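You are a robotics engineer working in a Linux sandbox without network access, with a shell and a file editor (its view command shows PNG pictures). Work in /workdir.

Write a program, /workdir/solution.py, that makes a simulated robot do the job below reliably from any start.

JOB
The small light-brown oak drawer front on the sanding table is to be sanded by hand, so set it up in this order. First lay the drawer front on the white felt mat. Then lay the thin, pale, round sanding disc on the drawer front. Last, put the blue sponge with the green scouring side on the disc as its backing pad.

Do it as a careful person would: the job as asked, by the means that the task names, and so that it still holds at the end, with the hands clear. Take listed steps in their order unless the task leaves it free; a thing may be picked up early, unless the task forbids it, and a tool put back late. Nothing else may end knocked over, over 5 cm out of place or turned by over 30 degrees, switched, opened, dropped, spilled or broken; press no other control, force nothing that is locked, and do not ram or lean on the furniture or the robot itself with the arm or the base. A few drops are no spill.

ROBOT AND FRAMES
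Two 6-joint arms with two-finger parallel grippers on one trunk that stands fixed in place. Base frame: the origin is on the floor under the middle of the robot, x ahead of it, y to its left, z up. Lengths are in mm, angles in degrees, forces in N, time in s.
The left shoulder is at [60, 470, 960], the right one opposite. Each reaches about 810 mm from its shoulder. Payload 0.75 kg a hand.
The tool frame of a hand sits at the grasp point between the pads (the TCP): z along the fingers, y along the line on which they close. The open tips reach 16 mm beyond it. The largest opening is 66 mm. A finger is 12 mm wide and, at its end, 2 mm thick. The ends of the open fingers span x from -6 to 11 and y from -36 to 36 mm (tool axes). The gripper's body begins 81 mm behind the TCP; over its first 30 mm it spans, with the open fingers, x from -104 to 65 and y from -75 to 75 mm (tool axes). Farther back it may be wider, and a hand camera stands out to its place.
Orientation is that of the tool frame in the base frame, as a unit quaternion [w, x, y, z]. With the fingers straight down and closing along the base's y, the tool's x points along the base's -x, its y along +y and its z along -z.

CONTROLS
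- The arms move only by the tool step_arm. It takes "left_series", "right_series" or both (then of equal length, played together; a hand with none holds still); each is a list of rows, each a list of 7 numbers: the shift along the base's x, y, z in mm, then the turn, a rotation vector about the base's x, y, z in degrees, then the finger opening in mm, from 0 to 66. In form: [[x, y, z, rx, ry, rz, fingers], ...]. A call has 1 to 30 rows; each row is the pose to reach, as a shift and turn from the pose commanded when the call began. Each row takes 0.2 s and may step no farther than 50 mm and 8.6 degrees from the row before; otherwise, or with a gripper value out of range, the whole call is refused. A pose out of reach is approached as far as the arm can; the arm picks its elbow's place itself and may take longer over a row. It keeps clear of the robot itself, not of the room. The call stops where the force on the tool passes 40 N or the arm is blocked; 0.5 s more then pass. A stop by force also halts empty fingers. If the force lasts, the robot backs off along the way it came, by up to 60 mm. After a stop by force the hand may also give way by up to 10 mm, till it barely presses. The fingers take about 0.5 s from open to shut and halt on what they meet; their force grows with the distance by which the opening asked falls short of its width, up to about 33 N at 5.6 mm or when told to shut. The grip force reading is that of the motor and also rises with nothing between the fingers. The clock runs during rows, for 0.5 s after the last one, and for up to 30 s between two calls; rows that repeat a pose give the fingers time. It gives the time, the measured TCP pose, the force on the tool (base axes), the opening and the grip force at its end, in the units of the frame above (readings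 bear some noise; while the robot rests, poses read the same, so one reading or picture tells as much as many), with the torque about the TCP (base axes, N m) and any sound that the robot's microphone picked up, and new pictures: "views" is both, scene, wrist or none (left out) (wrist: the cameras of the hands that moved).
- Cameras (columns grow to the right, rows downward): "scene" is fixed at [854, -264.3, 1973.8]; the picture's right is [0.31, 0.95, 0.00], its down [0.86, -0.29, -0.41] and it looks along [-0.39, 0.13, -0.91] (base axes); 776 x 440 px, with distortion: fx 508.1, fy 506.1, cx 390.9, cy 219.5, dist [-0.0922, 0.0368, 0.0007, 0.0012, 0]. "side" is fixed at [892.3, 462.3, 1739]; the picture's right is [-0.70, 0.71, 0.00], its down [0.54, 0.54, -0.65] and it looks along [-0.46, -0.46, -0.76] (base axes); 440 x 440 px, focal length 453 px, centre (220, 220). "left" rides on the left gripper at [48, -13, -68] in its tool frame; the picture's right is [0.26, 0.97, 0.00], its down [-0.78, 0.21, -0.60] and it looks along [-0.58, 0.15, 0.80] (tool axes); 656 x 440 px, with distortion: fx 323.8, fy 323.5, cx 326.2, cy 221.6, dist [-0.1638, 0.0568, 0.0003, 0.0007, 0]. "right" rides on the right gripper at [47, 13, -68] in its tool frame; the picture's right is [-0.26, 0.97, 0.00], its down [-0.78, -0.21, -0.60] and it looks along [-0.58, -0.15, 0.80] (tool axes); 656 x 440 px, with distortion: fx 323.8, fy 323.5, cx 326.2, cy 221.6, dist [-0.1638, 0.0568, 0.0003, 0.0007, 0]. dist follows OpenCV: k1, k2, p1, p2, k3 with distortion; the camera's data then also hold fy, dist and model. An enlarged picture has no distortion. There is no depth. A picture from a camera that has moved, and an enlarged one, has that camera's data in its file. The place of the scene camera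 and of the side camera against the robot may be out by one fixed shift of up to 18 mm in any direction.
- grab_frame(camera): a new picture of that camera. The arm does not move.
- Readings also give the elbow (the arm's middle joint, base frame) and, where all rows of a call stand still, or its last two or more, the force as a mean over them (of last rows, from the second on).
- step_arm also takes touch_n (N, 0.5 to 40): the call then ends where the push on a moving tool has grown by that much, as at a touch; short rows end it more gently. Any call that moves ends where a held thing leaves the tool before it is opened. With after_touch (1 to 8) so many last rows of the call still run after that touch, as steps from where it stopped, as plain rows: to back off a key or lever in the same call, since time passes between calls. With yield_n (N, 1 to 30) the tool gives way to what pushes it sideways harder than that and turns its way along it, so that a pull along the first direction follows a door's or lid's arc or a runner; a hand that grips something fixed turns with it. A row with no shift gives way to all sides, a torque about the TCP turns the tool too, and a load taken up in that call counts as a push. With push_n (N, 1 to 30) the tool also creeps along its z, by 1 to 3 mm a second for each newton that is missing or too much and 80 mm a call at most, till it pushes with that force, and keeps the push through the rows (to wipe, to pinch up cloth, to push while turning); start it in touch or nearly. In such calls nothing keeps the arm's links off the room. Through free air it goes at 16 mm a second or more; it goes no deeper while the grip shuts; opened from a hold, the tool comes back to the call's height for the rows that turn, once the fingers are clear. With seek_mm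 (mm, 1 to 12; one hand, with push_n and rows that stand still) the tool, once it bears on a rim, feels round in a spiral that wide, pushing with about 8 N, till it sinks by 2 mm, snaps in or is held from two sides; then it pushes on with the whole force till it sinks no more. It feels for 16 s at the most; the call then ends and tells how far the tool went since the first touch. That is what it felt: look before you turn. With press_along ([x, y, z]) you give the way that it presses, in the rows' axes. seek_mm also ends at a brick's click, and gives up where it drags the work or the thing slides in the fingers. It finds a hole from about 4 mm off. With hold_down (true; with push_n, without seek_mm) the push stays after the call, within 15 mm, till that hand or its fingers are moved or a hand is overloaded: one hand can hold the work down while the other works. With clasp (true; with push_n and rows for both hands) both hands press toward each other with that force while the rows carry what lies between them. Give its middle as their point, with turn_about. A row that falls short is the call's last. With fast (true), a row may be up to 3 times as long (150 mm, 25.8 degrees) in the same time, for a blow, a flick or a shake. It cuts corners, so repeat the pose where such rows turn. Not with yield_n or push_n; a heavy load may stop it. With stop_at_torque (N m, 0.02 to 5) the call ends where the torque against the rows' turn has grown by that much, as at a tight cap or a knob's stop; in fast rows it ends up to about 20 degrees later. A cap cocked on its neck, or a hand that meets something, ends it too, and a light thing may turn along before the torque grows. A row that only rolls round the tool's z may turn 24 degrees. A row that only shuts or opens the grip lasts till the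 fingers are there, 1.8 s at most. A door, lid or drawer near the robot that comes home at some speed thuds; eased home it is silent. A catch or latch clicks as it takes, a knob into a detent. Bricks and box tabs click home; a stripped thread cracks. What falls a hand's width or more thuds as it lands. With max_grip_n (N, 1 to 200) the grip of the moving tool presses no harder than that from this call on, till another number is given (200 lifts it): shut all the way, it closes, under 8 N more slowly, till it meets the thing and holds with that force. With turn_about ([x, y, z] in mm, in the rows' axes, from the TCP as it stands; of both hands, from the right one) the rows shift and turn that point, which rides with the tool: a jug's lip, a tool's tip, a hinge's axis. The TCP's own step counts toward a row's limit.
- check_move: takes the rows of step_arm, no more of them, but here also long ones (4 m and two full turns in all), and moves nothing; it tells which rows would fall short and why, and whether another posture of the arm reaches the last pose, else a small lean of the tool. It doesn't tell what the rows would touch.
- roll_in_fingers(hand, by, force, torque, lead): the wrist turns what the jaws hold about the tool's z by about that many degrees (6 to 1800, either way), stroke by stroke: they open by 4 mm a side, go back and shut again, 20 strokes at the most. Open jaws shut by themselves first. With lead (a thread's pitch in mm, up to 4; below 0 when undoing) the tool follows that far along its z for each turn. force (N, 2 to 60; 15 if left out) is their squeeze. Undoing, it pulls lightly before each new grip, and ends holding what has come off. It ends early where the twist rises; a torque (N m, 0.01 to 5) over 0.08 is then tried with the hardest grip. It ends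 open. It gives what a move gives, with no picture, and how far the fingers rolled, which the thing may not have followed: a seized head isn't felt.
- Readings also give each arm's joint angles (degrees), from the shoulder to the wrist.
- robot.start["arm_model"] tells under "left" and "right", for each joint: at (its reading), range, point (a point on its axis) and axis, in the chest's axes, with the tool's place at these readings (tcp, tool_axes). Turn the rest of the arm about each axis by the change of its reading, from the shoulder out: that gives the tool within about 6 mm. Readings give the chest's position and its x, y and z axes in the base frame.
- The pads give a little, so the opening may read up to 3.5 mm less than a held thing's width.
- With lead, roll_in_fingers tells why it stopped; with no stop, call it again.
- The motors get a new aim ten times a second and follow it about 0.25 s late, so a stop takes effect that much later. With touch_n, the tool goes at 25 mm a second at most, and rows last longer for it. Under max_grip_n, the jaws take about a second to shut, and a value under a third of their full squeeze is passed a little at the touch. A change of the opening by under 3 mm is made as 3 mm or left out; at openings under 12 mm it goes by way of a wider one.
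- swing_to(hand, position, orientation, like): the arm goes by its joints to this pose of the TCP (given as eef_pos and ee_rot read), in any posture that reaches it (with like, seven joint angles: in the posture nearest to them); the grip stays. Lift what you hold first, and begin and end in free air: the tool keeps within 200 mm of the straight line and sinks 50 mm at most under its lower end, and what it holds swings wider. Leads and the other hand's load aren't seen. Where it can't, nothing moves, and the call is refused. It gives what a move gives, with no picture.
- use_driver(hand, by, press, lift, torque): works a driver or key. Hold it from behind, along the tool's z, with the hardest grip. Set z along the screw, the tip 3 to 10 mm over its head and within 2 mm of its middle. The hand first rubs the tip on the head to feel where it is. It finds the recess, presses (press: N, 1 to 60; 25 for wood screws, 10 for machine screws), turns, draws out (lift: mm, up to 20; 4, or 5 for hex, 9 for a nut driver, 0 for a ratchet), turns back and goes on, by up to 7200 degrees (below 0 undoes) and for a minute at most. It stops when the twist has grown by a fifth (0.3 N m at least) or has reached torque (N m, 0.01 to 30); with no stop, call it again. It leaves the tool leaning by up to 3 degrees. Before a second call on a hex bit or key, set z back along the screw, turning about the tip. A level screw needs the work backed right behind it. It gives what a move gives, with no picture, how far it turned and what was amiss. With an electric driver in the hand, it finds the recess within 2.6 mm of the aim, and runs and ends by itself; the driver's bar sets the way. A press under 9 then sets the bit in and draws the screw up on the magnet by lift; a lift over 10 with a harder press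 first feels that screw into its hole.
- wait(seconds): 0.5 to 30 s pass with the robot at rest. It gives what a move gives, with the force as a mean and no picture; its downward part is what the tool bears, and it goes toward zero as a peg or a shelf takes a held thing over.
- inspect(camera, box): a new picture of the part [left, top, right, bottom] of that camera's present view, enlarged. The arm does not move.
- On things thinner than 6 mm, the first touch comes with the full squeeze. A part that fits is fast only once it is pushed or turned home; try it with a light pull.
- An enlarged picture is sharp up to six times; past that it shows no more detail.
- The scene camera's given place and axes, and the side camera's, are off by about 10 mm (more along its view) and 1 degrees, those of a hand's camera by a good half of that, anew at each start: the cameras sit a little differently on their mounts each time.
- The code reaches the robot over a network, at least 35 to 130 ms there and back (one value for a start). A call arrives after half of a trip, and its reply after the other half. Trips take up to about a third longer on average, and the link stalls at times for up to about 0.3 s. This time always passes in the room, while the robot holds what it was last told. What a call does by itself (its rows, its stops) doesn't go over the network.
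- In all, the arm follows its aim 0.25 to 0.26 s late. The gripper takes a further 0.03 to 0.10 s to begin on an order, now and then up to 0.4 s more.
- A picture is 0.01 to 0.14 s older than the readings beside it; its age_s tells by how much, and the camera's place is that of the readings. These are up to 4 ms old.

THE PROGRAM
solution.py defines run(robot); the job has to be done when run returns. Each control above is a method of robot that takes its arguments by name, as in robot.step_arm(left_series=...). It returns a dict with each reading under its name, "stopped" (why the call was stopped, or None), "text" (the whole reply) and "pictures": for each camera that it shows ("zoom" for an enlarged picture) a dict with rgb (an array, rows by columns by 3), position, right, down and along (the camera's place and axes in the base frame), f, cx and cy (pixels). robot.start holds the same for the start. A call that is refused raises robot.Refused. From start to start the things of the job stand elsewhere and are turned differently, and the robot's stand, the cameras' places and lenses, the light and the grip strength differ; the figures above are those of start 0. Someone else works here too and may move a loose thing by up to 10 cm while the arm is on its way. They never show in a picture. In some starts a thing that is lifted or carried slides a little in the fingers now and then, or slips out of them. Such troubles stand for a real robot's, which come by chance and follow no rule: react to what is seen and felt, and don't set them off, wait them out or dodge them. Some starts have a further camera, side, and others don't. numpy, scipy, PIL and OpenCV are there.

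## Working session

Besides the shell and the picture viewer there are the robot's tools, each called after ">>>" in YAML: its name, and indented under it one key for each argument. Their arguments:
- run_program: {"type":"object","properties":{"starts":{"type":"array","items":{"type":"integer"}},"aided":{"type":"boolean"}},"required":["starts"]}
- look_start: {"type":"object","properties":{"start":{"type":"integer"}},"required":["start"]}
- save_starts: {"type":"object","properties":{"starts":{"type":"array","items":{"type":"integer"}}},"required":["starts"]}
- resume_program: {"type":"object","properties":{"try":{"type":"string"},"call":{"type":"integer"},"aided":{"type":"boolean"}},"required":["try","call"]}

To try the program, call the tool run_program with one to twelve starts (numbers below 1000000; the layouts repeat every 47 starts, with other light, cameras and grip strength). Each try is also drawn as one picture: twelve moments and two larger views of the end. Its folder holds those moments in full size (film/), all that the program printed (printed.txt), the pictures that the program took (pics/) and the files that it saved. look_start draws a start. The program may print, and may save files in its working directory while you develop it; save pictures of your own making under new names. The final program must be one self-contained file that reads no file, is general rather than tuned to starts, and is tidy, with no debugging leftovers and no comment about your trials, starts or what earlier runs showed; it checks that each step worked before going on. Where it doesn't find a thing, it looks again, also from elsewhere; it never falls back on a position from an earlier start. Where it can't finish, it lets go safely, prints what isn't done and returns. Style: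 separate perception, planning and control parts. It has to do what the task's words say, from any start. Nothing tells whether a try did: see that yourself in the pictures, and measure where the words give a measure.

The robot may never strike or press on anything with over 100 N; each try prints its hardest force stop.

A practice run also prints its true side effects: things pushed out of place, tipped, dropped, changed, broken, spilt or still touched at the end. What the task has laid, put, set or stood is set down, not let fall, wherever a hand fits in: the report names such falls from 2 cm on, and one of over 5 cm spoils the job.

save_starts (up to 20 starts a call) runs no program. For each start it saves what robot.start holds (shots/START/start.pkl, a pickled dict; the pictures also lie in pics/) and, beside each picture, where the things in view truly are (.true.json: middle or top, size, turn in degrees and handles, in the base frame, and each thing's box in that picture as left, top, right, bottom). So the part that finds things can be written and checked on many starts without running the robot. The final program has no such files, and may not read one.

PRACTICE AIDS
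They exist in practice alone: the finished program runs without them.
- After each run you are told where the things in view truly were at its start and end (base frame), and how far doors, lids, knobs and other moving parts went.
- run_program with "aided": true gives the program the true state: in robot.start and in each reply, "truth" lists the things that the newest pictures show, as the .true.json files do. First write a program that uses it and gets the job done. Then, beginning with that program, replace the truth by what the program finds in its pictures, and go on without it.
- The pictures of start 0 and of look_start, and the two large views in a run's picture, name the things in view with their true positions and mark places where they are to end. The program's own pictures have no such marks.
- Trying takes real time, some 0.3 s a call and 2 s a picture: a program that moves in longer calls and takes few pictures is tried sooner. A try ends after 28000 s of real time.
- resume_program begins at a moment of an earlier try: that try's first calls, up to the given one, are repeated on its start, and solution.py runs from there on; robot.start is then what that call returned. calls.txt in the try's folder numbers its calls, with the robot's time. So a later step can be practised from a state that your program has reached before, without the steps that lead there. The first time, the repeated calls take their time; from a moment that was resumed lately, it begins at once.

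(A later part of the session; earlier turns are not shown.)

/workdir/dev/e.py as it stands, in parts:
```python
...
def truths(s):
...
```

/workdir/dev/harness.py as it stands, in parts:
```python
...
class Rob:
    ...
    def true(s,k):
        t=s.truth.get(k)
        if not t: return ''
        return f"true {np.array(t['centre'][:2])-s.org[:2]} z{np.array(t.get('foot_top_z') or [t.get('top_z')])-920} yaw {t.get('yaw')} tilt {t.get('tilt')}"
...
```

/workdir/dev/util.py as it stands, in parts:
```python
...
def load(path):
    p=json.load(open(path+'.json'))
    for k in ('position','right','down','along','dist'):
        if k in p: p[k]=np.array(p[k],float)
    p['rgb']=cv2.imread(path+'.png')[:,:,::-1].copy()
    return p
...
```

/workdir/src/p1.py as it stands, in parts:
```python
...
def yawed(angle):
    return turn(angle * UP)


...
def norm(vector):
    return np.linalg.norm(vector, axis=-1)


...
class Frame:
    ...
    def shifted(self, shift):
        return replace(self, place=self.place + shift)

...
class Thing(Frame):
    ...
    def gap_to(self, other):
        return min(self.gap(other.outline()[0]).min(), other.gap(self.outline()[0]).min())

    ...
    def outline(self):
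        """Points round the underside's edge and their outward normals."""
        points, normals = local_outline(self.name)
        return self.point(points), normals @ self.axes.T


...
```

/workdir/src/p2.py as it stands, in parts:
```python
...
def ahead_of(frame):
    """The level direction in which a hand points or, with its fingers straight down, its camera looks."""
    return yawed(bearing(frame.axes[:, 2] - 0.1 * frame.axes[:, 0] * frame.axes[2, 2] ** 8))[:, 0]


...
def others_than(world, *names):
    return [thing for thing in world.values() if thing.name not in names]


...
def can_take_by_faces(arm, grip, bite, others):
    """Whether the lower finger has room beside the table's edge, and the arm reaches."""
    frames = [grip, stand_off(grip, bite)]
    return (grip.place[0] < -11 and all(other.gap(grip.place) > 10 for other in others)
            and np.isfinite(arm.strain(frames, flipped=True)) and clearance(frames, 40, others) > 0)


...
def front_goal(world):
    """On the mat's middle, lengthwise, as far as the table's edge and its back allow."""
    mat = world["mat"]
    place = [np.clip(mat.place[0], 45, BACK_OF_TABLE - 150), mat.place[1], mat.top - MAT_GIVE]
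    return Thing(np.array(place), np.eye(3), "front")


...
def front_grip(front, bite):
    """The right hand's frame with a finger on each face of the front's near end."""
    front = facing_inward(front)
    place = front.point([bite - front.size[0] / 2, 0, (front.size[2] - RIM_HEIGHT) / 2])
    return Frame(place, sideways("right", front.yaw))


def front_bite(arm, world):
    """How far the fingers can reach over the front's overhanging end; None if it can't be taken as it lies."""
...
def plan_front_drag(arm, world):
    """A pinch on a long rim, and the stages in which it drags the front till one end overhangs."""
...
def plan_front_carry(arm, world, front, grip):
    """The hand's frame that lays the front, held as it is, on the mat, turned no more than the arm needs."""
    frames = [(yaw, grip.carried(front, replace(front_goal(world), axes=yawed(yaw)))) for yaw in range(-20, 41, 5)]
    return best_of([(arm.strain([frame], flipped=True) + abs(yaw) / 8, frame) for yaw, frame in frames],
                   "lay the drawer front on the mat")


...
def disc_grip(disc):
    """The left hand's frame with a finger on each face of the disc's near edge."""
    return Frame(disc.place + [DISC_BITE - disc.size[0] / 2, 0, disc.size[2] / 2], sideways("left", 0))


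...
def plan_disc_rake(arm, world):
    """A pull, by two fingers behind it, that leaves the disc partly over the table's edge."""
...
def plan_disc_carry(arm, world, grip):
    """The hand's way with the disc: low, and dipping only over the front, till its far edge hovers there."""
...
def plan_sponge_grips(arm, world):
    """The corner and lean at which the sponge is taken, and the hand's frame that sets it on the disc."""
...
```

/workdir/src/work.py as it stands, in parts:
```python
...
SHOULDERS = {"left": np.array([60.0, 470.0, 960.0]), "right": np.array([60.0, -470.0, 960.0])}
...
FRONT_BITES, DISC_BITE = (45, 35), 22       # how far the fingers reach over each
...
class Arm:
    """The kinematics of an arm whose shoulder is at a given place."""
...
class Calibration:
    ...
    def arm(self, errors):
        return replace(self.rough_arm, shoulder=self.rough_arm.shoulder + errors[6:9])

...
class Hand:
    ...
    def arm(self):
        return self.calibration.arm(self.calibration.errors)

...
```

```bash
cd /workdir; cat src/p3.py; cat dev/harness.py; cat dev/summ.py
```

```text
# ======================================================================================
# Control
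# ======================================================================================

# By how many degrees each joint's command leads it, against friction and weight, as its angle falls and rises.
EMPTY_LEADS = np.array([[-0.14, -2.1, -0.8, -0.2, -0.3, -0.12], [0.14, -0.5, 0.15, 0.2, 0.15, 0.12]])

# How large a hand's errors tend to be: joint readings, shoulder's place, camera's place and turn on the hand.
ERROR_SPREADS = np.repeat([1.5, 15, 0.8, 1], [6, 3, 3, 3])

# From where along the table, and in which directions, a hand looks for a missing thing.
SEARCH_POSTS = {"left": ((200, 0), (400, 0), (150, -35)), "right": ((-250, 0), (-100, 0), (-150, 35))}


class Calibration:
    """Where a hand and its camera truly are, fitted to all that camera's looks at the table."""

    def __init__(self, arm, mount):
        self.rough_arm, self.mount = arm, mount
        self.errors = np.zeros(len(ERROR_SPREADS))
        self.looks = []

    def arm(self, errors):
        return replace(self.rough_arm, shoulder=self.rough_arm.shoulder + errors[6:9])

    def camera_holder(self, readings, errors):
        hand = self.arm(errors).frame_at(readings + errors[:6])
        return Frame(hand.point(errors[9:12]), hand.axes @ turn(errors[12:]))

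    def expected(self, view, readings):
        """A view with the camera where it should be at these joint readings."""
        holder = self.camera_holder(readings, self.errors)
        return replace(view, axes=holder.axes @ self.mount.axes, position=holder.point(self.mount.place))

    def add(self, view, readings):
        axes = view.axes @ self.mount.axes.T
        self.looks.append((readings, Frame(view.position - axes @ self.mount.place, axes)))

        def misses(errors):
            pairs = [(self.camera_holder(angles, errors), seen) for angles, seen in self.looks[-16:]]
            return np.concatenate([errors / ERROR_SPREADS] + [
                np.r_[(model.place - seen.place) / 0.6, turn_of(seen.axes.T @ model.axes) / 0.2] for model, seen in pairs])

        self.errors = least_squares(misses, self.errors, loss="soft_l1", f_scale=2, x_scale=ERROR_SPREADS, ftol=1e-3).x


class Hand:
    """One arm: moves it against its joints' friction, and keeps track of it with its camera."""

    def __init__(self, robot, side, origin):
        self.robot, self.side = robot, side
        self.motors = Arm(side, SHOULDERS[side])
        self.note(robot.start)
        self.command, self.asked_opening = self.read, WIDE_OPEN
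        self.leads = EMPTY_LEADS.copy()
        self.view = View.of(robot.start["pictures"][side])
        mount = Frame(self.read.local(self.view.position), self.read.axes.T @ self.view.axes)
        self.calibration = Calibration(Arm(side, SHOULDERS[side] - origin), mount)

    @property
    def arm(self):
        return self.calibration.arm(self.calibration.errors)

    @property
    def joints(self):
        return self.readings + self.calibration.errors[:6]

    @property
    def frame(self):
        return self.arm.frame_at(self.joints)

    @property
    def holding(self):
        return self.opening > 0.4 and self.grip_force > 4

    def note(self, reply):
        w, *xyz = reply[self.side + "_ee_rot"]
        axes = Rotation.from_quat([*xyz, w]).as_matrix()
        self.read = Frame(reply[self.side + "_eef_pos"] + axes @ TIP, axes)
        self.readings = self.motors.posture_near(self.read, np.delete(reply[self.side + "_joint angles"], 2))
        self.opening, self.grip_force = reply[self.side + "_opening"], reply[self.side + "_grasp_force"]

    def command_for(self, joints):
        """The frame to ask of the motors for true joint angles."""
        return self.motors.frame_at(joints - self.calibration.errors[:6])

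    def learn_leads(self, directions, moved):
        """A joint that has moved shows the lead that it needs; one that has stuck needs more than it has."""
        lead = self.motors.posture_near(self.command, self.readings) - self.readings
        for leads, sign in zip(self.leads, (-1, 1)):
            further = lead + 0.5 * np.clip(lead - leads, -0.6, 0.6)
            leads[:] = np.where(directions == sign, np.where(sign * moved < 0.12, further, lead), leads)
            leads[:] = sign * np.maximum(sign * leads, sign * lead)

    def accept(self, reply, command):
        """Take in a move's reply; a setback if the move was stopped, unless by a shift in a grip that still holds."""
        self.note(reply)
        self.command = self.read if reply["stopped"] else command
        if not reply["stopped"]:
            return
        if "left the tool" not in reply["stopped"]:
            raise Setback(f"the {self.side} hand {reply['stopped'].split(';')[0]}")
        self.note(self.robot.wait(seconds=0.5))
        if not self.holding:
            raise Setback(f"the {self.side} hand has lost its hold")

    def send(self, commands, finger_step=WIDE_OPEN):
        """Play commands as rows, with more rows where a step would be too long."""
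        for _ in range(12):
            frames = [self.command]
            for command in commands:
                frames += frames[-1].way_to(command, 44, 8)
            batch, commands = frames[1:31], frames[31:]
            rows = [[*(frame.point(-TIP) - self.command.point(-TIP)), *turn_of(frame.axes @ self.command.axes.T),
                     min(self.asked_opening, self.opening + count * finger_step)]
                    for count, frame in enumerate(batch, 1)]
            reply = self.robot.step_arm(**{self.side + "_series": np.array(rows).tolist()})
            self.accept(reply, batch[-1])
            if reply["stopped"]:
                commands = batch[np.argmin([norm(frame.place - self.read.place) for frame in batch]):] + commands
            if not commands:
                return
        raise Setback(f"the {self.side} hand keeps being stopped")

    def follow(self, frames, step=20, start=None):
        """Go through frames. With start, the hand is taken to bear on something while aimed there."""
        way = [start or self.frame]
        for frame in frames:
            way += way[-1].way_to(frame, step)
        before = self.joints
        joints = self.arm.posture_near(way[0], before)
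        anchor, pushes, commands = joints, np.zeros(6), []
        for frame in way[1:]:
            joints = self.arm.posture_near(frame, joints)
            pushes = np.clip((joints - anchor) / 0.1, -1, 1)
            anchor = joints - 0.1 * pushes
            commands.append(self.command_for(joints + (self.leads[0] * (1 - pushes) + self.leads[1] * (1 + pushes)) / 2))
        self.send(commands)
        if start is None:
            self.learn_leads(np.trunc(pushes), self.joints - before)

    def approach(self, frame, tolerance=3.0, step=20):
        """Go to a frame in free air and make up for what is missing. Gives the distance left."""
        for _ in range(6):
            self.follow([frame], step)
            missed = norm(self.frame.place - frame.place)
            if missed < tolerance and norm(turn_of(self.frame.axes @ frame.axes.T)) < 2:
                break
        return missed

    def reach(self, frame, tolerance=3.0, step=20):
        if self.approach(frame, tolerance, step) > tolerance + 6:
            raise Setback(f"the {self.side} hand doesn't get to its aim")

    def lower(self, height):
        """Come straight down till the hand, or what it holds, rests."""
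        self.follow([self.frame.at_height(height)], 4, start=self.frame)

    def set_fingers(self, opening):
        self.asked_opening = opening
        self.send([self.command] * 3)

    def let_go(self, opening, finger_step=WIDE_OPEN):
        """Open the fingers with the arm aimed where it stands, so that it doesn't spring away."""
        self.leads, self.asked_opening = EMPTY_LEADS.copy(), opening
        rows = 3 + int(abs(opening - self.opening) / finger_step)
        self.send([self.command_for(self.joints + self.leads.mean(axis=0))] * rows, finger_step)

    def travel(self, frame, flipped=False):
        """Rise, then swing to well over a frame."""
        if self.frame.place[2] < TRAVEL_HEIGHT - 15:
            self.follow([self.arm.above(self.frame, TRAVEL_HEIGHT)], 30)
        self.leads = EMPTY_LEADS.copy()
        joints = self.arm.postures(self.arm.above(frame, TRAVEL_HEIGHT))[int(flipped)]
        target = self.command_for(joints + self.leads.mean(axis=0))
        *xyz, w = Rotation.from_matrix(target.axes).as_quat().tolist()
        self.accept(self.robot.swing_to(hand=self.side, position=target.point(-TIP).tolist(), orientation=[w, *xyz],
                                        like=np.insert(joints, 2, 0).tolist()), target)

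    def park(self):
        rest = Frame(self.arm.shoulder + [220, 0, 150], leaning(0, 0))
        if norm(self.frame.place - rest.place) > 40:
            self.travel(rest)

    def take_picture(self):
        self.view = replace(self.view, picture=self.robot.grab_frame(camera=self.side)["pictures"][self.side])

    def find_bearings(self, world):
        """Fit the newest picture to the table, and learn from it if it is sure. Tells whether it was."""
        self.view = self.calibration.expected(self.view, self.readings)
        view, confirmed = register_hand_camera(self.view, world.values())
        if view is None or not (confirmed or (self.calibration.looks and norm(view.position - self.view.position) < 5)):
            return False
        self.calibration.add(view, self.readings)
        self.view = view
        return True

    def look(self, world):
        self.take_picture()
        return self.find_bearings(world)

    def calibrate(self, world, y):
        """Once, near a place along the table: find the camera on the hand, then the hand over the table."""
        for aside in (0, -70, 70):
            if self.calibration.looks:
                return
            self.travel(Frame(np.array([40, y + aside, TRAVEL_HEIGHT]), leaning(0, 5)))
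            self.set_fingers(WIDE_OPEN)
            self.take_picture()
            mount = self.calibration.mount
            view = locate_camera_on_hand(View(self.view.picture, mount.axes, mount.place + TIP), self.opening)
            if view is not None:
                self.calibration.mount = Frame(view.position - TIP, view.axes)
                self.find_bearings(world)
        if not self.calibration.looks:
            raise Setback(f"the {self.side} hand's camera can't find its bearings")

    def sees_in_place(self, world, name):
        self.look(world)
        seen, _, firmness = fit_outline(self.view, world[name])
        return firmness > 3 and seen.stray_from(world[name]) < 6

    def search(self, world, name):
        """Look for a thing from several places over this hand's half of the table; None if it isn't seen."""
        for y, heading in SEARCH_POSTS[self.side]:
            self.calibrate(world, y)
            self.travel(Frame(np.array([-50, y, 190]), leaning(heading, 0)))
            thing = find_thing(self.view, name, list(world.values())) if self.look(world) else None
            if thing:
                return thing
        return None


class Overhead:
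    """The scene camera."""

    def __init__(self, robot):
        self.robot = robot
        self.nominal = View.of(robot.start["pictures"]["scene"])
        self.view = register_scene_camera(robot.start["pictures"]["scene"])

    def refresh(self):
        picture = self.robot.grab_frame(camera="scene")["pictures"]["scene"]
        self.view = replace(self.view, picture=picture) if self.view else register_scene_camera(picture)
        return self.view

    def enlarge(self, thing):
        limits = np.array(self.view.picture["rgb"].shape[1::-1])
        points, normals = thing.outline()
        pixels = self.view.project(np.vstack([points + 30 * normals + height * UP for height in (0, thing.size[2])]))
        corners = np.clip([pixels.min(axis=0), pixels.max(axis=0)], [[0, 0], [20, 20]], [limits - 20, limits])
        zoom = View.of(self.robot.inspect(camera="scene", box=corners.astype(int).ravel().tolist())["pictures"]["zoom"])
        return replace(self.view, picture=zoom.picture, axes=self.view.axes @ self.nominal.axes.T @ zoom.axes)

    def confirm(self, expected, wide=False):
        """Where a thing is that should be near a place, even if partly hidden; None if it isn't seen there."""
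        view = self.enlarge(expected)
        starts = [expected] + (slid_guesses(expected) if wide else [])
        thing, share, firmness = max((fit_outline(view, start) for start in starts), key=lambda fit: fit[1])
        return thing if share > 0.35 and firmness > 3 else None

    def find(self, name, others):
        return find_thing(self.view, name, others, self.enlarge)


# ======================================================================================
# The job
# ======================================================================================

class Job:
    def __init__(self, robot):
        self.robot = robot
        self.overhead = Overhead(robot)
        view = self.overhead.view
        origin = self.overhead.nominal.position - view.position if view else ROUGH_ORIGIN
        self.left, self.right = Hand(robot, "left", origin), Hand(robot, "right", origin)
        self.world = {}

    # ---- seeing ----

    def survey(self):
        """The things that the scene camera shows. A mat that the front hides is where it was last seen."""
        found = {}
        if self.overhead.refresh() is None:
            return found
        for name in ("front", "mat", "disc", "sponge"):
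            thing = self.overhead.find(name, list(found.values()))
            if name == "mat" and "front" in found:
                front, last = found["front"], self.world.get("mat")
                thing = thing or (last if last and front.gap(last.place) < 0 else None)
                if thing and thing.gap(front.place) < 0:
                    found["front"] = self.overhead.confirm(at_rest(front, [thing])) or at_rest(front, [thing])
            if thing:
                found[name] = thing
        return found

    def search(self, name, found):
        for hand in (self.right, self.left) if name in ("mat", "front") else (self.left, self.right):
            thing = hand.search(found, name)
            hand.park()
            if thing:
                return thing
        raise Setback(f"can't find the {name}")

    def look_over_table(self):
        """Find all things: from above, again with the arms out of the way, then with the hands' cameras."""
        found = self.survey()
        if len(found) < len(STACK):
            self.left.park()
            self.right.park()
            found = self.survey()
        for name in STACK:
            if name not in found:
                found[name] = self.search(name, found)
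        self.world = found

    def check_in_place(self, hand, name, tolerance=5):
        seen = self.overhead.confirm(self.world[name])
        if not (seen and seen.stray_from(self.world[name]) < tolerance or hand.sees_in_place(self.world, name)):
            raise Setback(f"the {name} isn't where it was")

    def sight_held(self, hand, thing, grip):
        """Where a thing is that the hand took with a grip; it may have slid in the fingers since."""
        expected = thing.carried(grip, hand.frame)
        return self.overhead.confirm(expected, wide=True) or expected

    def watch(self, name, held):
        """Keep track of the thing on which the held one is to go. Gives how far it has moved."""
        known = self.world[name]
        thing = self.overhead.confirm(known)
        if thing is None:
            self.overhead.refresh()
            thing = self.overhead.find(name, others_than(self.world, name, held.name) + [held]) or known
        if norm(thing.place - known.place) > 6:
            self.world[name] = thing
        return self.world[name].place - known.place

    def next_step(self):
        """The first of the job's steps that isn't done, or None."""
        front, disc, sponge = (self.world[name] for name in STACK[1:])
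        if np.all(abs(front.local(disc.place)[:2]) < [80, 20]):
            return self.put_sponge if norm((sponge.place - disc.place)[:2]) > 20 else None
        if np.all(abs((front.place - front_goal(self.world).place)[:2]) < [30, 20]):
            return self.lay_disc
        return self.lay_front

    # ---- moves that the steps share ----

    def close_in(self, hand, name, aim, height):
        """Come down over the frame that aim gives for a thing, and make sure that the thing is still there."""
        hand.travel(lookout(aim, self.world[name]))
        hand.look(self.world)
        hand.reach(hand.arm.above(aim, height), 5)
        hand.look(self.world)
        self.check_in_place(hand, name)

    def take_by_faces(self, hand, name, grip, bite, opening, aside):
        """Put a finger on each face of a thing that overhangs the table's edge."""
        outside, beside = stand_off(grip, bite), grip.shifted([0, aside, 0])
        hand.set_fingers(opening)
        hand.travel(beside, flipped=True)
        sure = hand.look(self.world)
        hand.reach(beside.at_height(85), 6)
        if not (hand.look(self.world) or sure):
            raise Setback(f"the {hand.side} hand's camera doesn't see the table")
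        hand.follow([outside.at_height(85)])
        hand.reach(outside)
        self.check_in_place(hand, name)
        hand.reach(grip, 2.5, 12)
        hand.set_fingers(0)

    # ---- the drawer front ----

    def lay_front(self):
        self.right.calibrate(self.world, self.world["front"].place[1])
        bite = front_bite(self.right.arm, self.world)
        if bite:
            self.carry_front(bite)
        else:
            self.drag_front()

    def drag_front(self):
        hand, front = self.right, self.world["front"]
        pinch, stages = plan_front_drag(hand.arm, self.world)
        hand.set_fingers(42)
        self.close_in(hand, "front", pinch, front.top + 45)
        hand.reach(pinch.shifted(12 * UP))
        try:
            hand.lower(pinch.place[2] - 2)
            hand.set_fingers(0)
            if abs(hand.opening - RIM_WIDTH) > 5:
                raise Setback("the fingers missed the drawer front's rim")
            self.check_in_place(hand, "front", 12)
            hand.follow([pinch.carried(stages[0], stage).shifted(2 * UP) for stage in stages[1:]], 10, start=pinch)
        finally:
            hand.let_go(42)
            hand.follow([hand.frame.shifted(40 * UP)], 12)

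    def carry_front(self, bite):
        hand, front = self.right, facing_inward(self.world["front"])
        grip = front_grip(front, bite)
        lift = (CARRY_GAP + 4) * UP
        try:
            self.take_by_faces(hand, "front", grip.shifted(-2 * UP), bite, 48, -125)
            if not 12 < hand.opening < 19.3:
                raise Setback("the fingers haven't got the drawer front alone")
            self.check_in_place(hand, "front", 12)
            hand.approach(grip.carried(front, front.at_height(front_goal(self.world).place[2])).shifted(lift), 4, 6)
            for _ in range(12):
                self.watch("mat", front.carried(grip, hand.frame))
                way = hand.frame.way_to(plan_front_carry(hand.arm, self.world, front, grip).shifted(lift), 70, 20)
                hand.follow(way[:1], 18)
                if len(way) == 1:
                    break
            for _ in range(3):
                front, grip = self.sight_held(hand, front, grip), hand.frame
                hover = plan_front_carry(hand.arm, self.world, front, grip).shifted(lift)
                hand.approach(hover, 4, 10)
                if norm(hover.place - grip.place) < 10:
                    break
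        finally:
            if hand.holding:
                held = front.carried(grip, hand.frame)
                hand.lower(hand.frame.place[2] + (at_rest(held, [self.world["mat"]]).place - held.place)[2] - 3)
            hand.let_go(48)
            hand.follow([stand_off(hand.frame, bite + 8)], 12)

    # ---- the disc ----

    def lay_disc(self):
        hand, disc = self.left, self.world["disc"]
        hand.calibrate(self.world, disc.place[1])
        if can_take_by_faces(hand.arm, disc_grip(disc), DISC_BITE, others_than(self.world, "disc")):
            self.carry_disc()
        else:
            self.rake_disc()

    def rake_disc(self):
        hand, disc = self.left, self.world["disc"]
        start, end = plan_disc_rake(hand.arm, self.world)
        hand.set_fingers(RAKE_OPENING)
        self.close_in(hand, "disc", lookout(start, disc), 60)
        hand.follow([hand.arm.above(start, 38)])
        hand.reach(start.shifted(10 * UP))
        press = -7 * UP
        hand.follow([start.shifted(press)], 5, start=hand.frame)
        hand.follow([end.shifted(press)], 10, start=start.shifted(press))
        hand.follow([end.shifted(4 * ahead_of(end) + 25 * UP)], 10)

    def carry_disc(self):
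        hand, disc = self.left, self.world["disc"]
        grip = disc_grip(disc)
        frames, goal = plan_disc_carry(hand.arm, self.world, grip)
        try:
            self.take_by_faces(hand, "disc", grip, DISC_BITE, 30, 40)
            if not 0.4 < hand.opening < 5:
                raise Setback("the fingers missed the disc")
            hand.approach(frames[0], 4, 10)
            hand.follow(frames[1:], 20)
            hand.approach(frames[2])
            seen = self.sight_held(hand, disc, grip)
            goal = goal + self.watch("front", seen)
            ahead = ahead_of(hand.frame)
            target = hand.frame.shifted(goal - seen.place + 6 * ahead).at_height(frames[2].place[2])
            hand.approach(target, 2.5)
            hand.lower(target.place[2] - CARRY_GAP)
            hand.let_go(16)
            lowered = disc_release(target, self.world["front"])
            hand.follow([lowered, lowered.shifted(-32 * ahead)], 5)
        finally:
            hand.let_go(30)
            hand.follow([stand_off(hand.frame, DISC_BITE)], 12)

    # ---- the sponge ----

    def put_sponge(self):
        hand, sponge = self.left, self.world["sponge"]
        hand.calibrate(self.world, sponge.place[1])
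        corner, lean, setting = plan_sponge_grips(hand.arm, self.world)
        grip = corner_grip(sponge, corner, lean)
        hand.set_fingers(WIDE_OPEN)
        self.close_in(hand, "sponge", grip, sponge.top + 30)
        hand.reach(grip.at_height(sponge.top + 10))
        try:
            hand.reach(grip, 3, 7)
            hand.set_fingers(12)
            if not hand.holding:
                raise Setback("the fingers missed the sponge")
            *low, high, hover = plan_sponge_way(self.world, grip, setting)
            for frame in low:
                hand.approach(frame, 6, 18)
            self.check_in_place(hand, "disc")
            for frame in (high, hover):
                hand.approach(frame, 5, 18)
            slid = self.sight_held(hand, sponge, grip).place - sponge.carried(grip, hand.frame).place
            hand.approach(hover.shifted(-slid * (norm(slid) > 7)))
        finally:
            if hand.holding:
                rest = at_rest(sponge.carried(grip, hand.frame), self.world.values())
                hand.lower(rest.place[2] + (grip.place - sponge.place)[2] - 1)
            hand.let_go(WIDE_OPEN, 4)
            hand.follow([hand.frame.shifted(45 * UP - 12 * ahead_of(hand.frame))], 9)

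    # ---- the whole ----

    def work(self):
        for _ in range(9):
            try:
                self.look_over_table()
                step = self.next_step()
                if step is None:
                    return True
                (self.left if step == self.lay_front else self.right).park()
                step()
            except (Setback, self.robot.Refused) as setback:
                print("Setback:", setback)
            for hand in (self.left, self.right):
                hand.park()
        return False


def run(robot):
    print("Done." if Job(robot).work() else "Not done.")
import sys; sys.path[:0]=['/workdir/src','/workdir/dev']
import work, numpy as np, pickle, traceback, functools
from work import *
np.set_printoptions(precision=1,suppress=True,linewidth=200)
def dbg(*a): print(*a,file=open('dbg.txt','a'))
class Rob:
    def __init__(s,r): s.r=r; s.start=r.start; s.Refused=r.Refused; s.truth={}; s.n=0; s.t=0; s.org=None; s.see(r.start); s.calls=[]
    def see(s,r):
        s.t=r.get('t',s.t)
        for t in r.get('truth') or []:
            for k,n in (('front','oak'),('mat','mat'),('disc','disc'),('sponge','sponge')):
                if n in t['name']: s.truth[k]=t
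        if s.org is None and 'mat' in s.truth: m=s.truth['mat']['centre']; s.org=np.array([m[0]-61.5,m[1]+22,920.])
    def __getattr__(s,k):
        f=getattr(s.r,k)
        def g(**kw):
            s.n+=1; r=f(**kw); s.see(r); s.last=r; s.calls.append((s.n,k,kw,{a:b for a,b in r.items() if a!='pictures'})); return r
        return g
    def true(s,k):
        t=s.truth.get(k)
        if not t: return ''
        return f"true {np.array(t['centre'][:2])-s.org[:2]} z{np.array(t.get('foot_top_z') or [t.get('top_z')])-920} yaw {t.get('yaw')} tilt {t.get('tilt')}"
R=None; LOOKS=[]; MOVES=[]
def th(t): return 'None' if t is None else f'{t.name} {t.place} yaw {t.yaw:.1f}'
def wrap(cls,name,after,before=None):
    f=getattr(cls,name)
    @functools.wraps(f)
    def g(*a,**k):
        n=R.n
        if before: before(*a,**k)
        r=f(*a,**k)
        if after: after(r,n,*a,**k)
        return r
    setattr(cls,name,g)
def st(h):
    F=np.round(R.last.get(h.side+'_ft_force',[0]*3)).astype(int)
    return f'#{R.n} t{R.t} {h.side[0]} tip {h.frame.place} op {h.opening} gf {R.last.get(h.side+"_grasp_force")} F {F} q {h.joints.round().astype(int)}'
depth=[0]
def hooks():
    def rb(*a,**k): depth[0]+=1
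    f0=Hand.approach
    def reach(h,frame,*a,**k):
        n=R.n; depth[0]+=1
        try: return f0(h,frame,*a,**k)
        finally: depth[0]-=1; dbg('  reach',R.n-n,'err',h.frame.place-frame.place,st(h))
    Hand.approach=reach
    def fa(r,n,h,frames,step=20,start=None):
        MOVES.append((h.side,R.n,depth[0],start is not None,h.frame.place-frames[-1].place,h.joints.copy(),h.motors.posture_near(h.command,h.readings)-h.readings))
        if not depth[0]: dbg('  follow','C' if start else ' ','err',h.frame.place-frames[-1].place,st(h))
    wrap(Hand,'follow',fa)
    wrap(Hand,'set_fingers',lambda r,n,h,*a,**k:dbg('  fingers',a,st(h)))
    wrap(Hand,'travel',lambda r,n,h,*a,**k:dbg('  travel',st(h),R.last.get('stopped') or ''))
    wrap(Hand,'let_go',lambda r,n,h,*a,**k:dbg('  let_go',a,st(h)))
    def fb(h,w): fb.f=h.frame
    wrap(Hand,'find_bearings',lambda r,n,h,*a,**k:dbg(f'  look #{R.n}',r,'jump',h.frame.place-fb.f.place,turn_of(fb.f.axes.T@h.frame.axes),'res',h.view.position-h.calibration.expected(h.view,h.readings).position,'q0',h.calibration.errors[:6]),fb)
    f1=work.register_hand_camera
    def reg(prior,lm):
        lm=list(lm); LOOKS.append((R.n,prior,lm,dict(R.truth))); return f1(prior,lm)
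    work.register_hand_camera=reg
    f2=work.fit_outline
    def fit(v,t):
        r=f2(v,t); fit.last=r; return r
    work.fit_outline=fit
    wrap(Hand,'sees_in_place',lambda r,n,h,w,k:dbg('  sight',r,th(fit.last[0]),f'{fit.last[1]:.2f} {fit.last[2]:.1f}',R.true(k)))
    wrap(Overhead,'confirm',lambda r,n,o,e,**k:dbg(f'  confirm #{R.n}',th(r),'exp',e.place,f'{fit.last[1]:.2f} {fit.last[2]:.1f}',R.true(e.name)))
    def sv(r,n,*a):
        dbg(f'SURVEY #{n}-{R.n} t{R.t}')
        for k in SIZES: dbg('   ',th(r.get(k)),R.true(k))
    wrap(Job,'survey',sv)
    for k in ('drag_front','carry_front','rake_disc','carry_disc','put_sponge','nudge_disc'):
        if hasattr(Job,k): wrap(Job,k,None,lambda *a,k=k,**kw:dbg('STEP',k,f'#{R.n} t{R.t}'))
    work.print=lambda *a:(dbg('PRINT',f'#{R.n}',*a),print(*[str(x)[:110] for x in a]))
def run(robot):
    global R
    R=Rob(robot); hooks()
    try: work.run(R)
    except Exception: dbg(traceback.format_exc()); raise
    finally: pickle.dump(dict(looks=LOOKS,moves=MOVES,calls=R.calls,org=R.org),open('log.pkl','wb'))
import sys,glob,pickle,numpy as np,re
sys.path.insert(0,'/workdir/src')
np.set_printoptions(precision=0,suppress=True)
def key(t):
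    for k,n in (('front','oak'),('mat','mat'),('disc','disc'),('sponge','sponge')):
        if n in t['name']: return k
for d in sorted(glob.glob(f'/workdir/runs/{sys.argv[1]}_start*'),key=lambda d:int(d.split('start')[1])):
    L=pickle.load(open(d+'/log.pkl','rb')); txt=open(d+'/dbg.txt').read()
    steps=[(int(n),s) for s,n in re.findall(r'STEP (\w+) #(\d+)',txt)]
    last={}; ev=[]
    for n,k,kw,r in L['calls']:
        if k=='step_arm' and n==0: pass
        step=([s for m,s in steps if m<n] or ['-'])[-1]
        if r.get('stopped'): ev.append(f'#{n} STOP {r["stopped"][:50]}')
        if r.get('sound') or 'thud' in r.get('text',''): ev.append(f'#{n} SOUND')
        for t in r.get('truth') or []:
            q=key(t)
            if not q: continue
            c=np.array(t['centre'],float)
            if q in last:
                mv=c-last[q]
                held=min(r.get('left_opening',99),r.get('right_opening',99))
                if np.linalg.norm(mv[:2])>4 and (q not in step or (k=='swing_to') ): ev.append(f'#{n} {step} {q} moved {mv}')
            last[q]=c
    o=L['org']
    f=lambda a,b:(last[a]-last[b])[:2] if a in last and b in last else None
    print(d.split('/')[-1],' '.join(s for _,s in steps),'| f-m',f('front','mat'),'d-f',f('disc','front'),'s-d',f('sponge','disc'),'z',np.array([last[k][2]-920 for k in('front','disc','sponge') if k in last]))
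    for e in ev[:8]: print('     ',e)
    for p in re.findall(r'PRINT (.*)',txt)[:6]:
        if 'Done' not in p: print('     ',p[:100])
```

```bash
cd /workdir; cat dev/plan.py; cat dev/e.py; cat dev/ed.py; cat src/build.sh; python - <<'E'
import json,glob
t=json.load(open(glob.glob('/workdir/shots/0/*scene*.true.json')[0])) if glob.glob('/workdir/shots/0/*scene*.true.json') else None
print(glob.glob('/workdir/shots/0/*')[:10])
print(str(t)[:2500])
E
nproc
```

```text
from e import *
def hl(f): z=f.axes[:,2]; return f'h{bearing(ahead_of(f)):.0f} l{np.degrees(np.arccos(-z[2])):.0f}'
for s in range(34):
    org,W=truths(s); L=Arm('left',SHOULDERS['left']-org); Rr=Arm('right',SHOULDERS['right']-org); o=[s]; t0=time.time()
    try:
        p,st=plan_front_drag(Rr,W); o+=['drag',hl(p),f'{Rr.strain([p]):.1f}']; W['front']=st[-1]
        b=front_bite(Rr,W); o+=[b]
        W['front']=plan_front_carry(Rr,W,b); o+=[f"yaw{W['front'].yaw:.0f}"]
        fr=plan_disc_rake(L,W); b=ahead_of(fr[0]); o+=['| rake',hl(fr[0]),f'{L.strain(fr):.1f}',f'x{fr[0].place[0]:.0f}']
        W['disc']=replace(W['disc'],place=(fr[1].place-64*b)*[1,1,0])
        fr,goal=plan_disc_carry(L,W,disc_grip(W['disc'])); o+=['| lay',hl(fr[1]),hl(fr[2]),f'{goal[0]:.0f} {L.strain(fr,True):.1f}']
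        W['disc']=replace(W['disc'],place=np.r_[goal[:2],26.5])
        c,lean,st=plan_sponge_grips(L,W); g=corner_grip(W['sponge'],c,lean); way=plan_sponge_way(W,g,st)
        o+=['| sp',hl(g),hl(st),*[L.postures(x)[0][[2,4]].round().astype(int) for x in (g,st)],f'{L.strain(way):.1f}']
    except (Setback,ValueError) as e: o.append(e)
    print(*o,f'{time.time()-t0:.1f}s')
import sys; sys.path[:0]=['/workdir/dev','/workdir/src']
from work import *; import util, pickle, time
np.set_printoptions(precision=1,suppress=True,linewidth=160)
def truths(s):
    t=util.truth(s); g=lambda k:[x for n,x in t.items() if k in n][0]
    m=g('mat')['centre']; org=np.array([m[0]-61.5,m[1]+22,920.]); o={}
    for k,n in (('mat','mat'),('front','oak'),('disc','disc'),('sponge','sponge')):
        x=g(n); yaw=x.get('yaw',0)
        if k=='mat': yaw+=90
        if k=='sponge':
            C=np.array(x['corners'])[:,:2]; e=[C[1]-C[0]+C[2]-C[3],C[2]-C[1]+C[3]-C[0]]; yaw=bearing(max(e,key=norm))
        o[k]=Thing(np.r_[np.array(x['centre'][:2])-org[:2],0],yawed(yaw),k)
    return org,o
def sub(f,a,b):
    f='/workdir/src/'+f
    s=open(f).read(); assert s.count(a)==1,(f,a,s.count(a)); open(f,'w').write(s.replace(a,b))
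def between(f,a,b,new):
    f='/workdir/src/'+f
    s=open(f).read(); assert s.count(a)==1,(a,s.count(a)); i=s.index(a); j=s.index(b,i) if b else len(s); open(f,'w').write(s[:i]+new+s[j:])
cd /workdir/src; cat p1.py p2.py p3.py > work.py; python -m pyflakes work.py 2>/dev/null; python -c "import work"
['/workdir/shots/0/start.pkl', '/workdir/shots/0/pics']
None
2
```

View /workdir/start0/pics/000_scene.png

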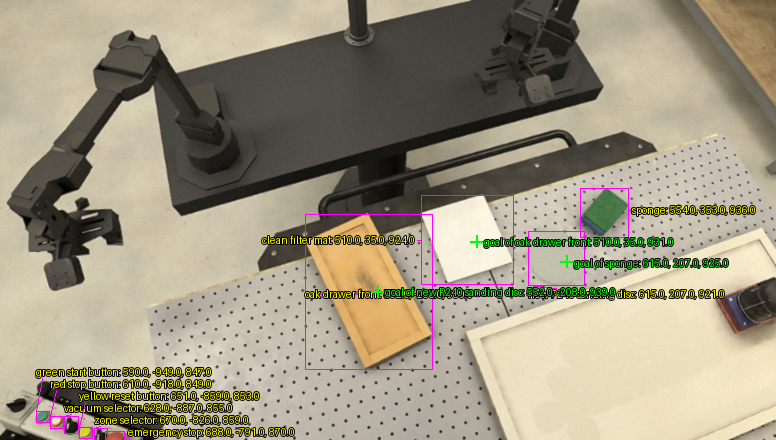

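```bash
cd /workdir; cat > dev/mc.py <<'E'
from e import *
import collections
rng=np.random.default_rng(int(sys.argv[2]) if len(sys.argv)>2 else 0)
which=sys.argv[1]
def moved(W,k):
    for _ in range(200):
        a=rng.uniform(0,360); d=rng.uniform(50,100)
        t=W[k].shifted(d*yawed(a)[:,0]); P=t.outline()[0]
        if P[:,0].min()<min(-5,W[k].outline()[0][:,0].min()): continue
        if ((P[:,0]>252)&(P[:,1]>17)).any(): continue
        if all(t.gap_to(o)>5 for o in others_than(W,k)): return t
res=collections.Counter()
for s in range(34):
    org,W0=truths(s); L=Arm('left',SHOULDERS['left']-org); Rr=Arm('right',SHOULDERS['right']-org)
    for rep in range(int(sys.argv[3]) if len(sys.argv)>3 else 4):
        W=dict(W0)
        if which in('disc','sponge'): W['front']=front_goal(W)
        if which=='sponge': W['disc']=replace(W['disc'],place=W['front'].place+[-10,0,21])
        t=moved(W,which)
        if t is None: continue
        W[which]=t
        try:
            if which=='front':
                if not front_bite(Rr,W): p,st=plan_front_drag(Rr,W); W['front']=st[-1]
                assert front_bite(Rr,W)
            if which=='mat':
                p,st=plan_front_drag(Rr,W); W['front']=st[-1]; b=front_bite(Rr,W); assert b
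                plan_front_carry(Rr,W,W['front'],front_grip(W['front'],b))
            if which=='disc':
                if not can_take_by_faces(L,disc_grip(t),DISC_BITE,others_than(W,'disc')):
                    fr=plan_disc_rake(L,W); b=ahead_of(fr[0]); W['disc']=replace(t,place=(fr[1].place-64*b)*[1,1,0])
                plan_disc_carry(L,W,disc_grip(W['disc']))
            if which=='sponge':
                plan_sponge_grips(L,W)
            res['ok']+=1
        except (Setback,AssertionError) as e:
            res[str(e)]+=1; arm=Rr if which in('front','mat') else L
            print(s,t.place,f'yaw {t.yaw:.0f} dist {norm((t.place-arm.shoulder)[:2]):.0f}',e,'sp',W['sponge'].place[:2])
print(res)
E
cd dev; (python mc.py front > /tmp/mf.txt; python mc.py mat >/tmp/mm.txt) & (cd /workdir/dev; python mc.py disc > /tmp/md.txt; python mc.py sponge > /tmp/ms.txt); wait; for f in f m d s; do echo == $f; tail -n 22 /tmp/m$f.txt; done
```

```text
== f
Counter({'ok': 136})
== m
Counter({'ok': 136})
== d
0 [172.9 202.2   0. ] yaw -77 dist 600 no way to pull the disc to the table's edge sp [105.5 296. ]
1 [157.8 139.    0. ] yaw 42 dist 662 no way to pull the disc to the table's edge sp [ 73.5 356. ]
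13 [183.8 150.    0. ] yaw -93 dist 720 no way to pull the disc to the table's edge sp [191.5 372. ]
13 [176.3 123.8   0. ] yaw -93 dist 728 no way to pull the disc to the table's edge sp [191.5 372. ]
24 [163.8 136.3   0. ] yaw -80 dist 669 no way to pull the disc to the table's edge sp [205.5 342. ]
31 [187.8 190.9   0. ] yaw -85 dist 660 no way to pull the disc to the table's edge sp [187.5 435. ]
Counter({'ok': 130, "no way to pull the disc to the table's edge": 6})
== s
Counter({'ok': 136})
```

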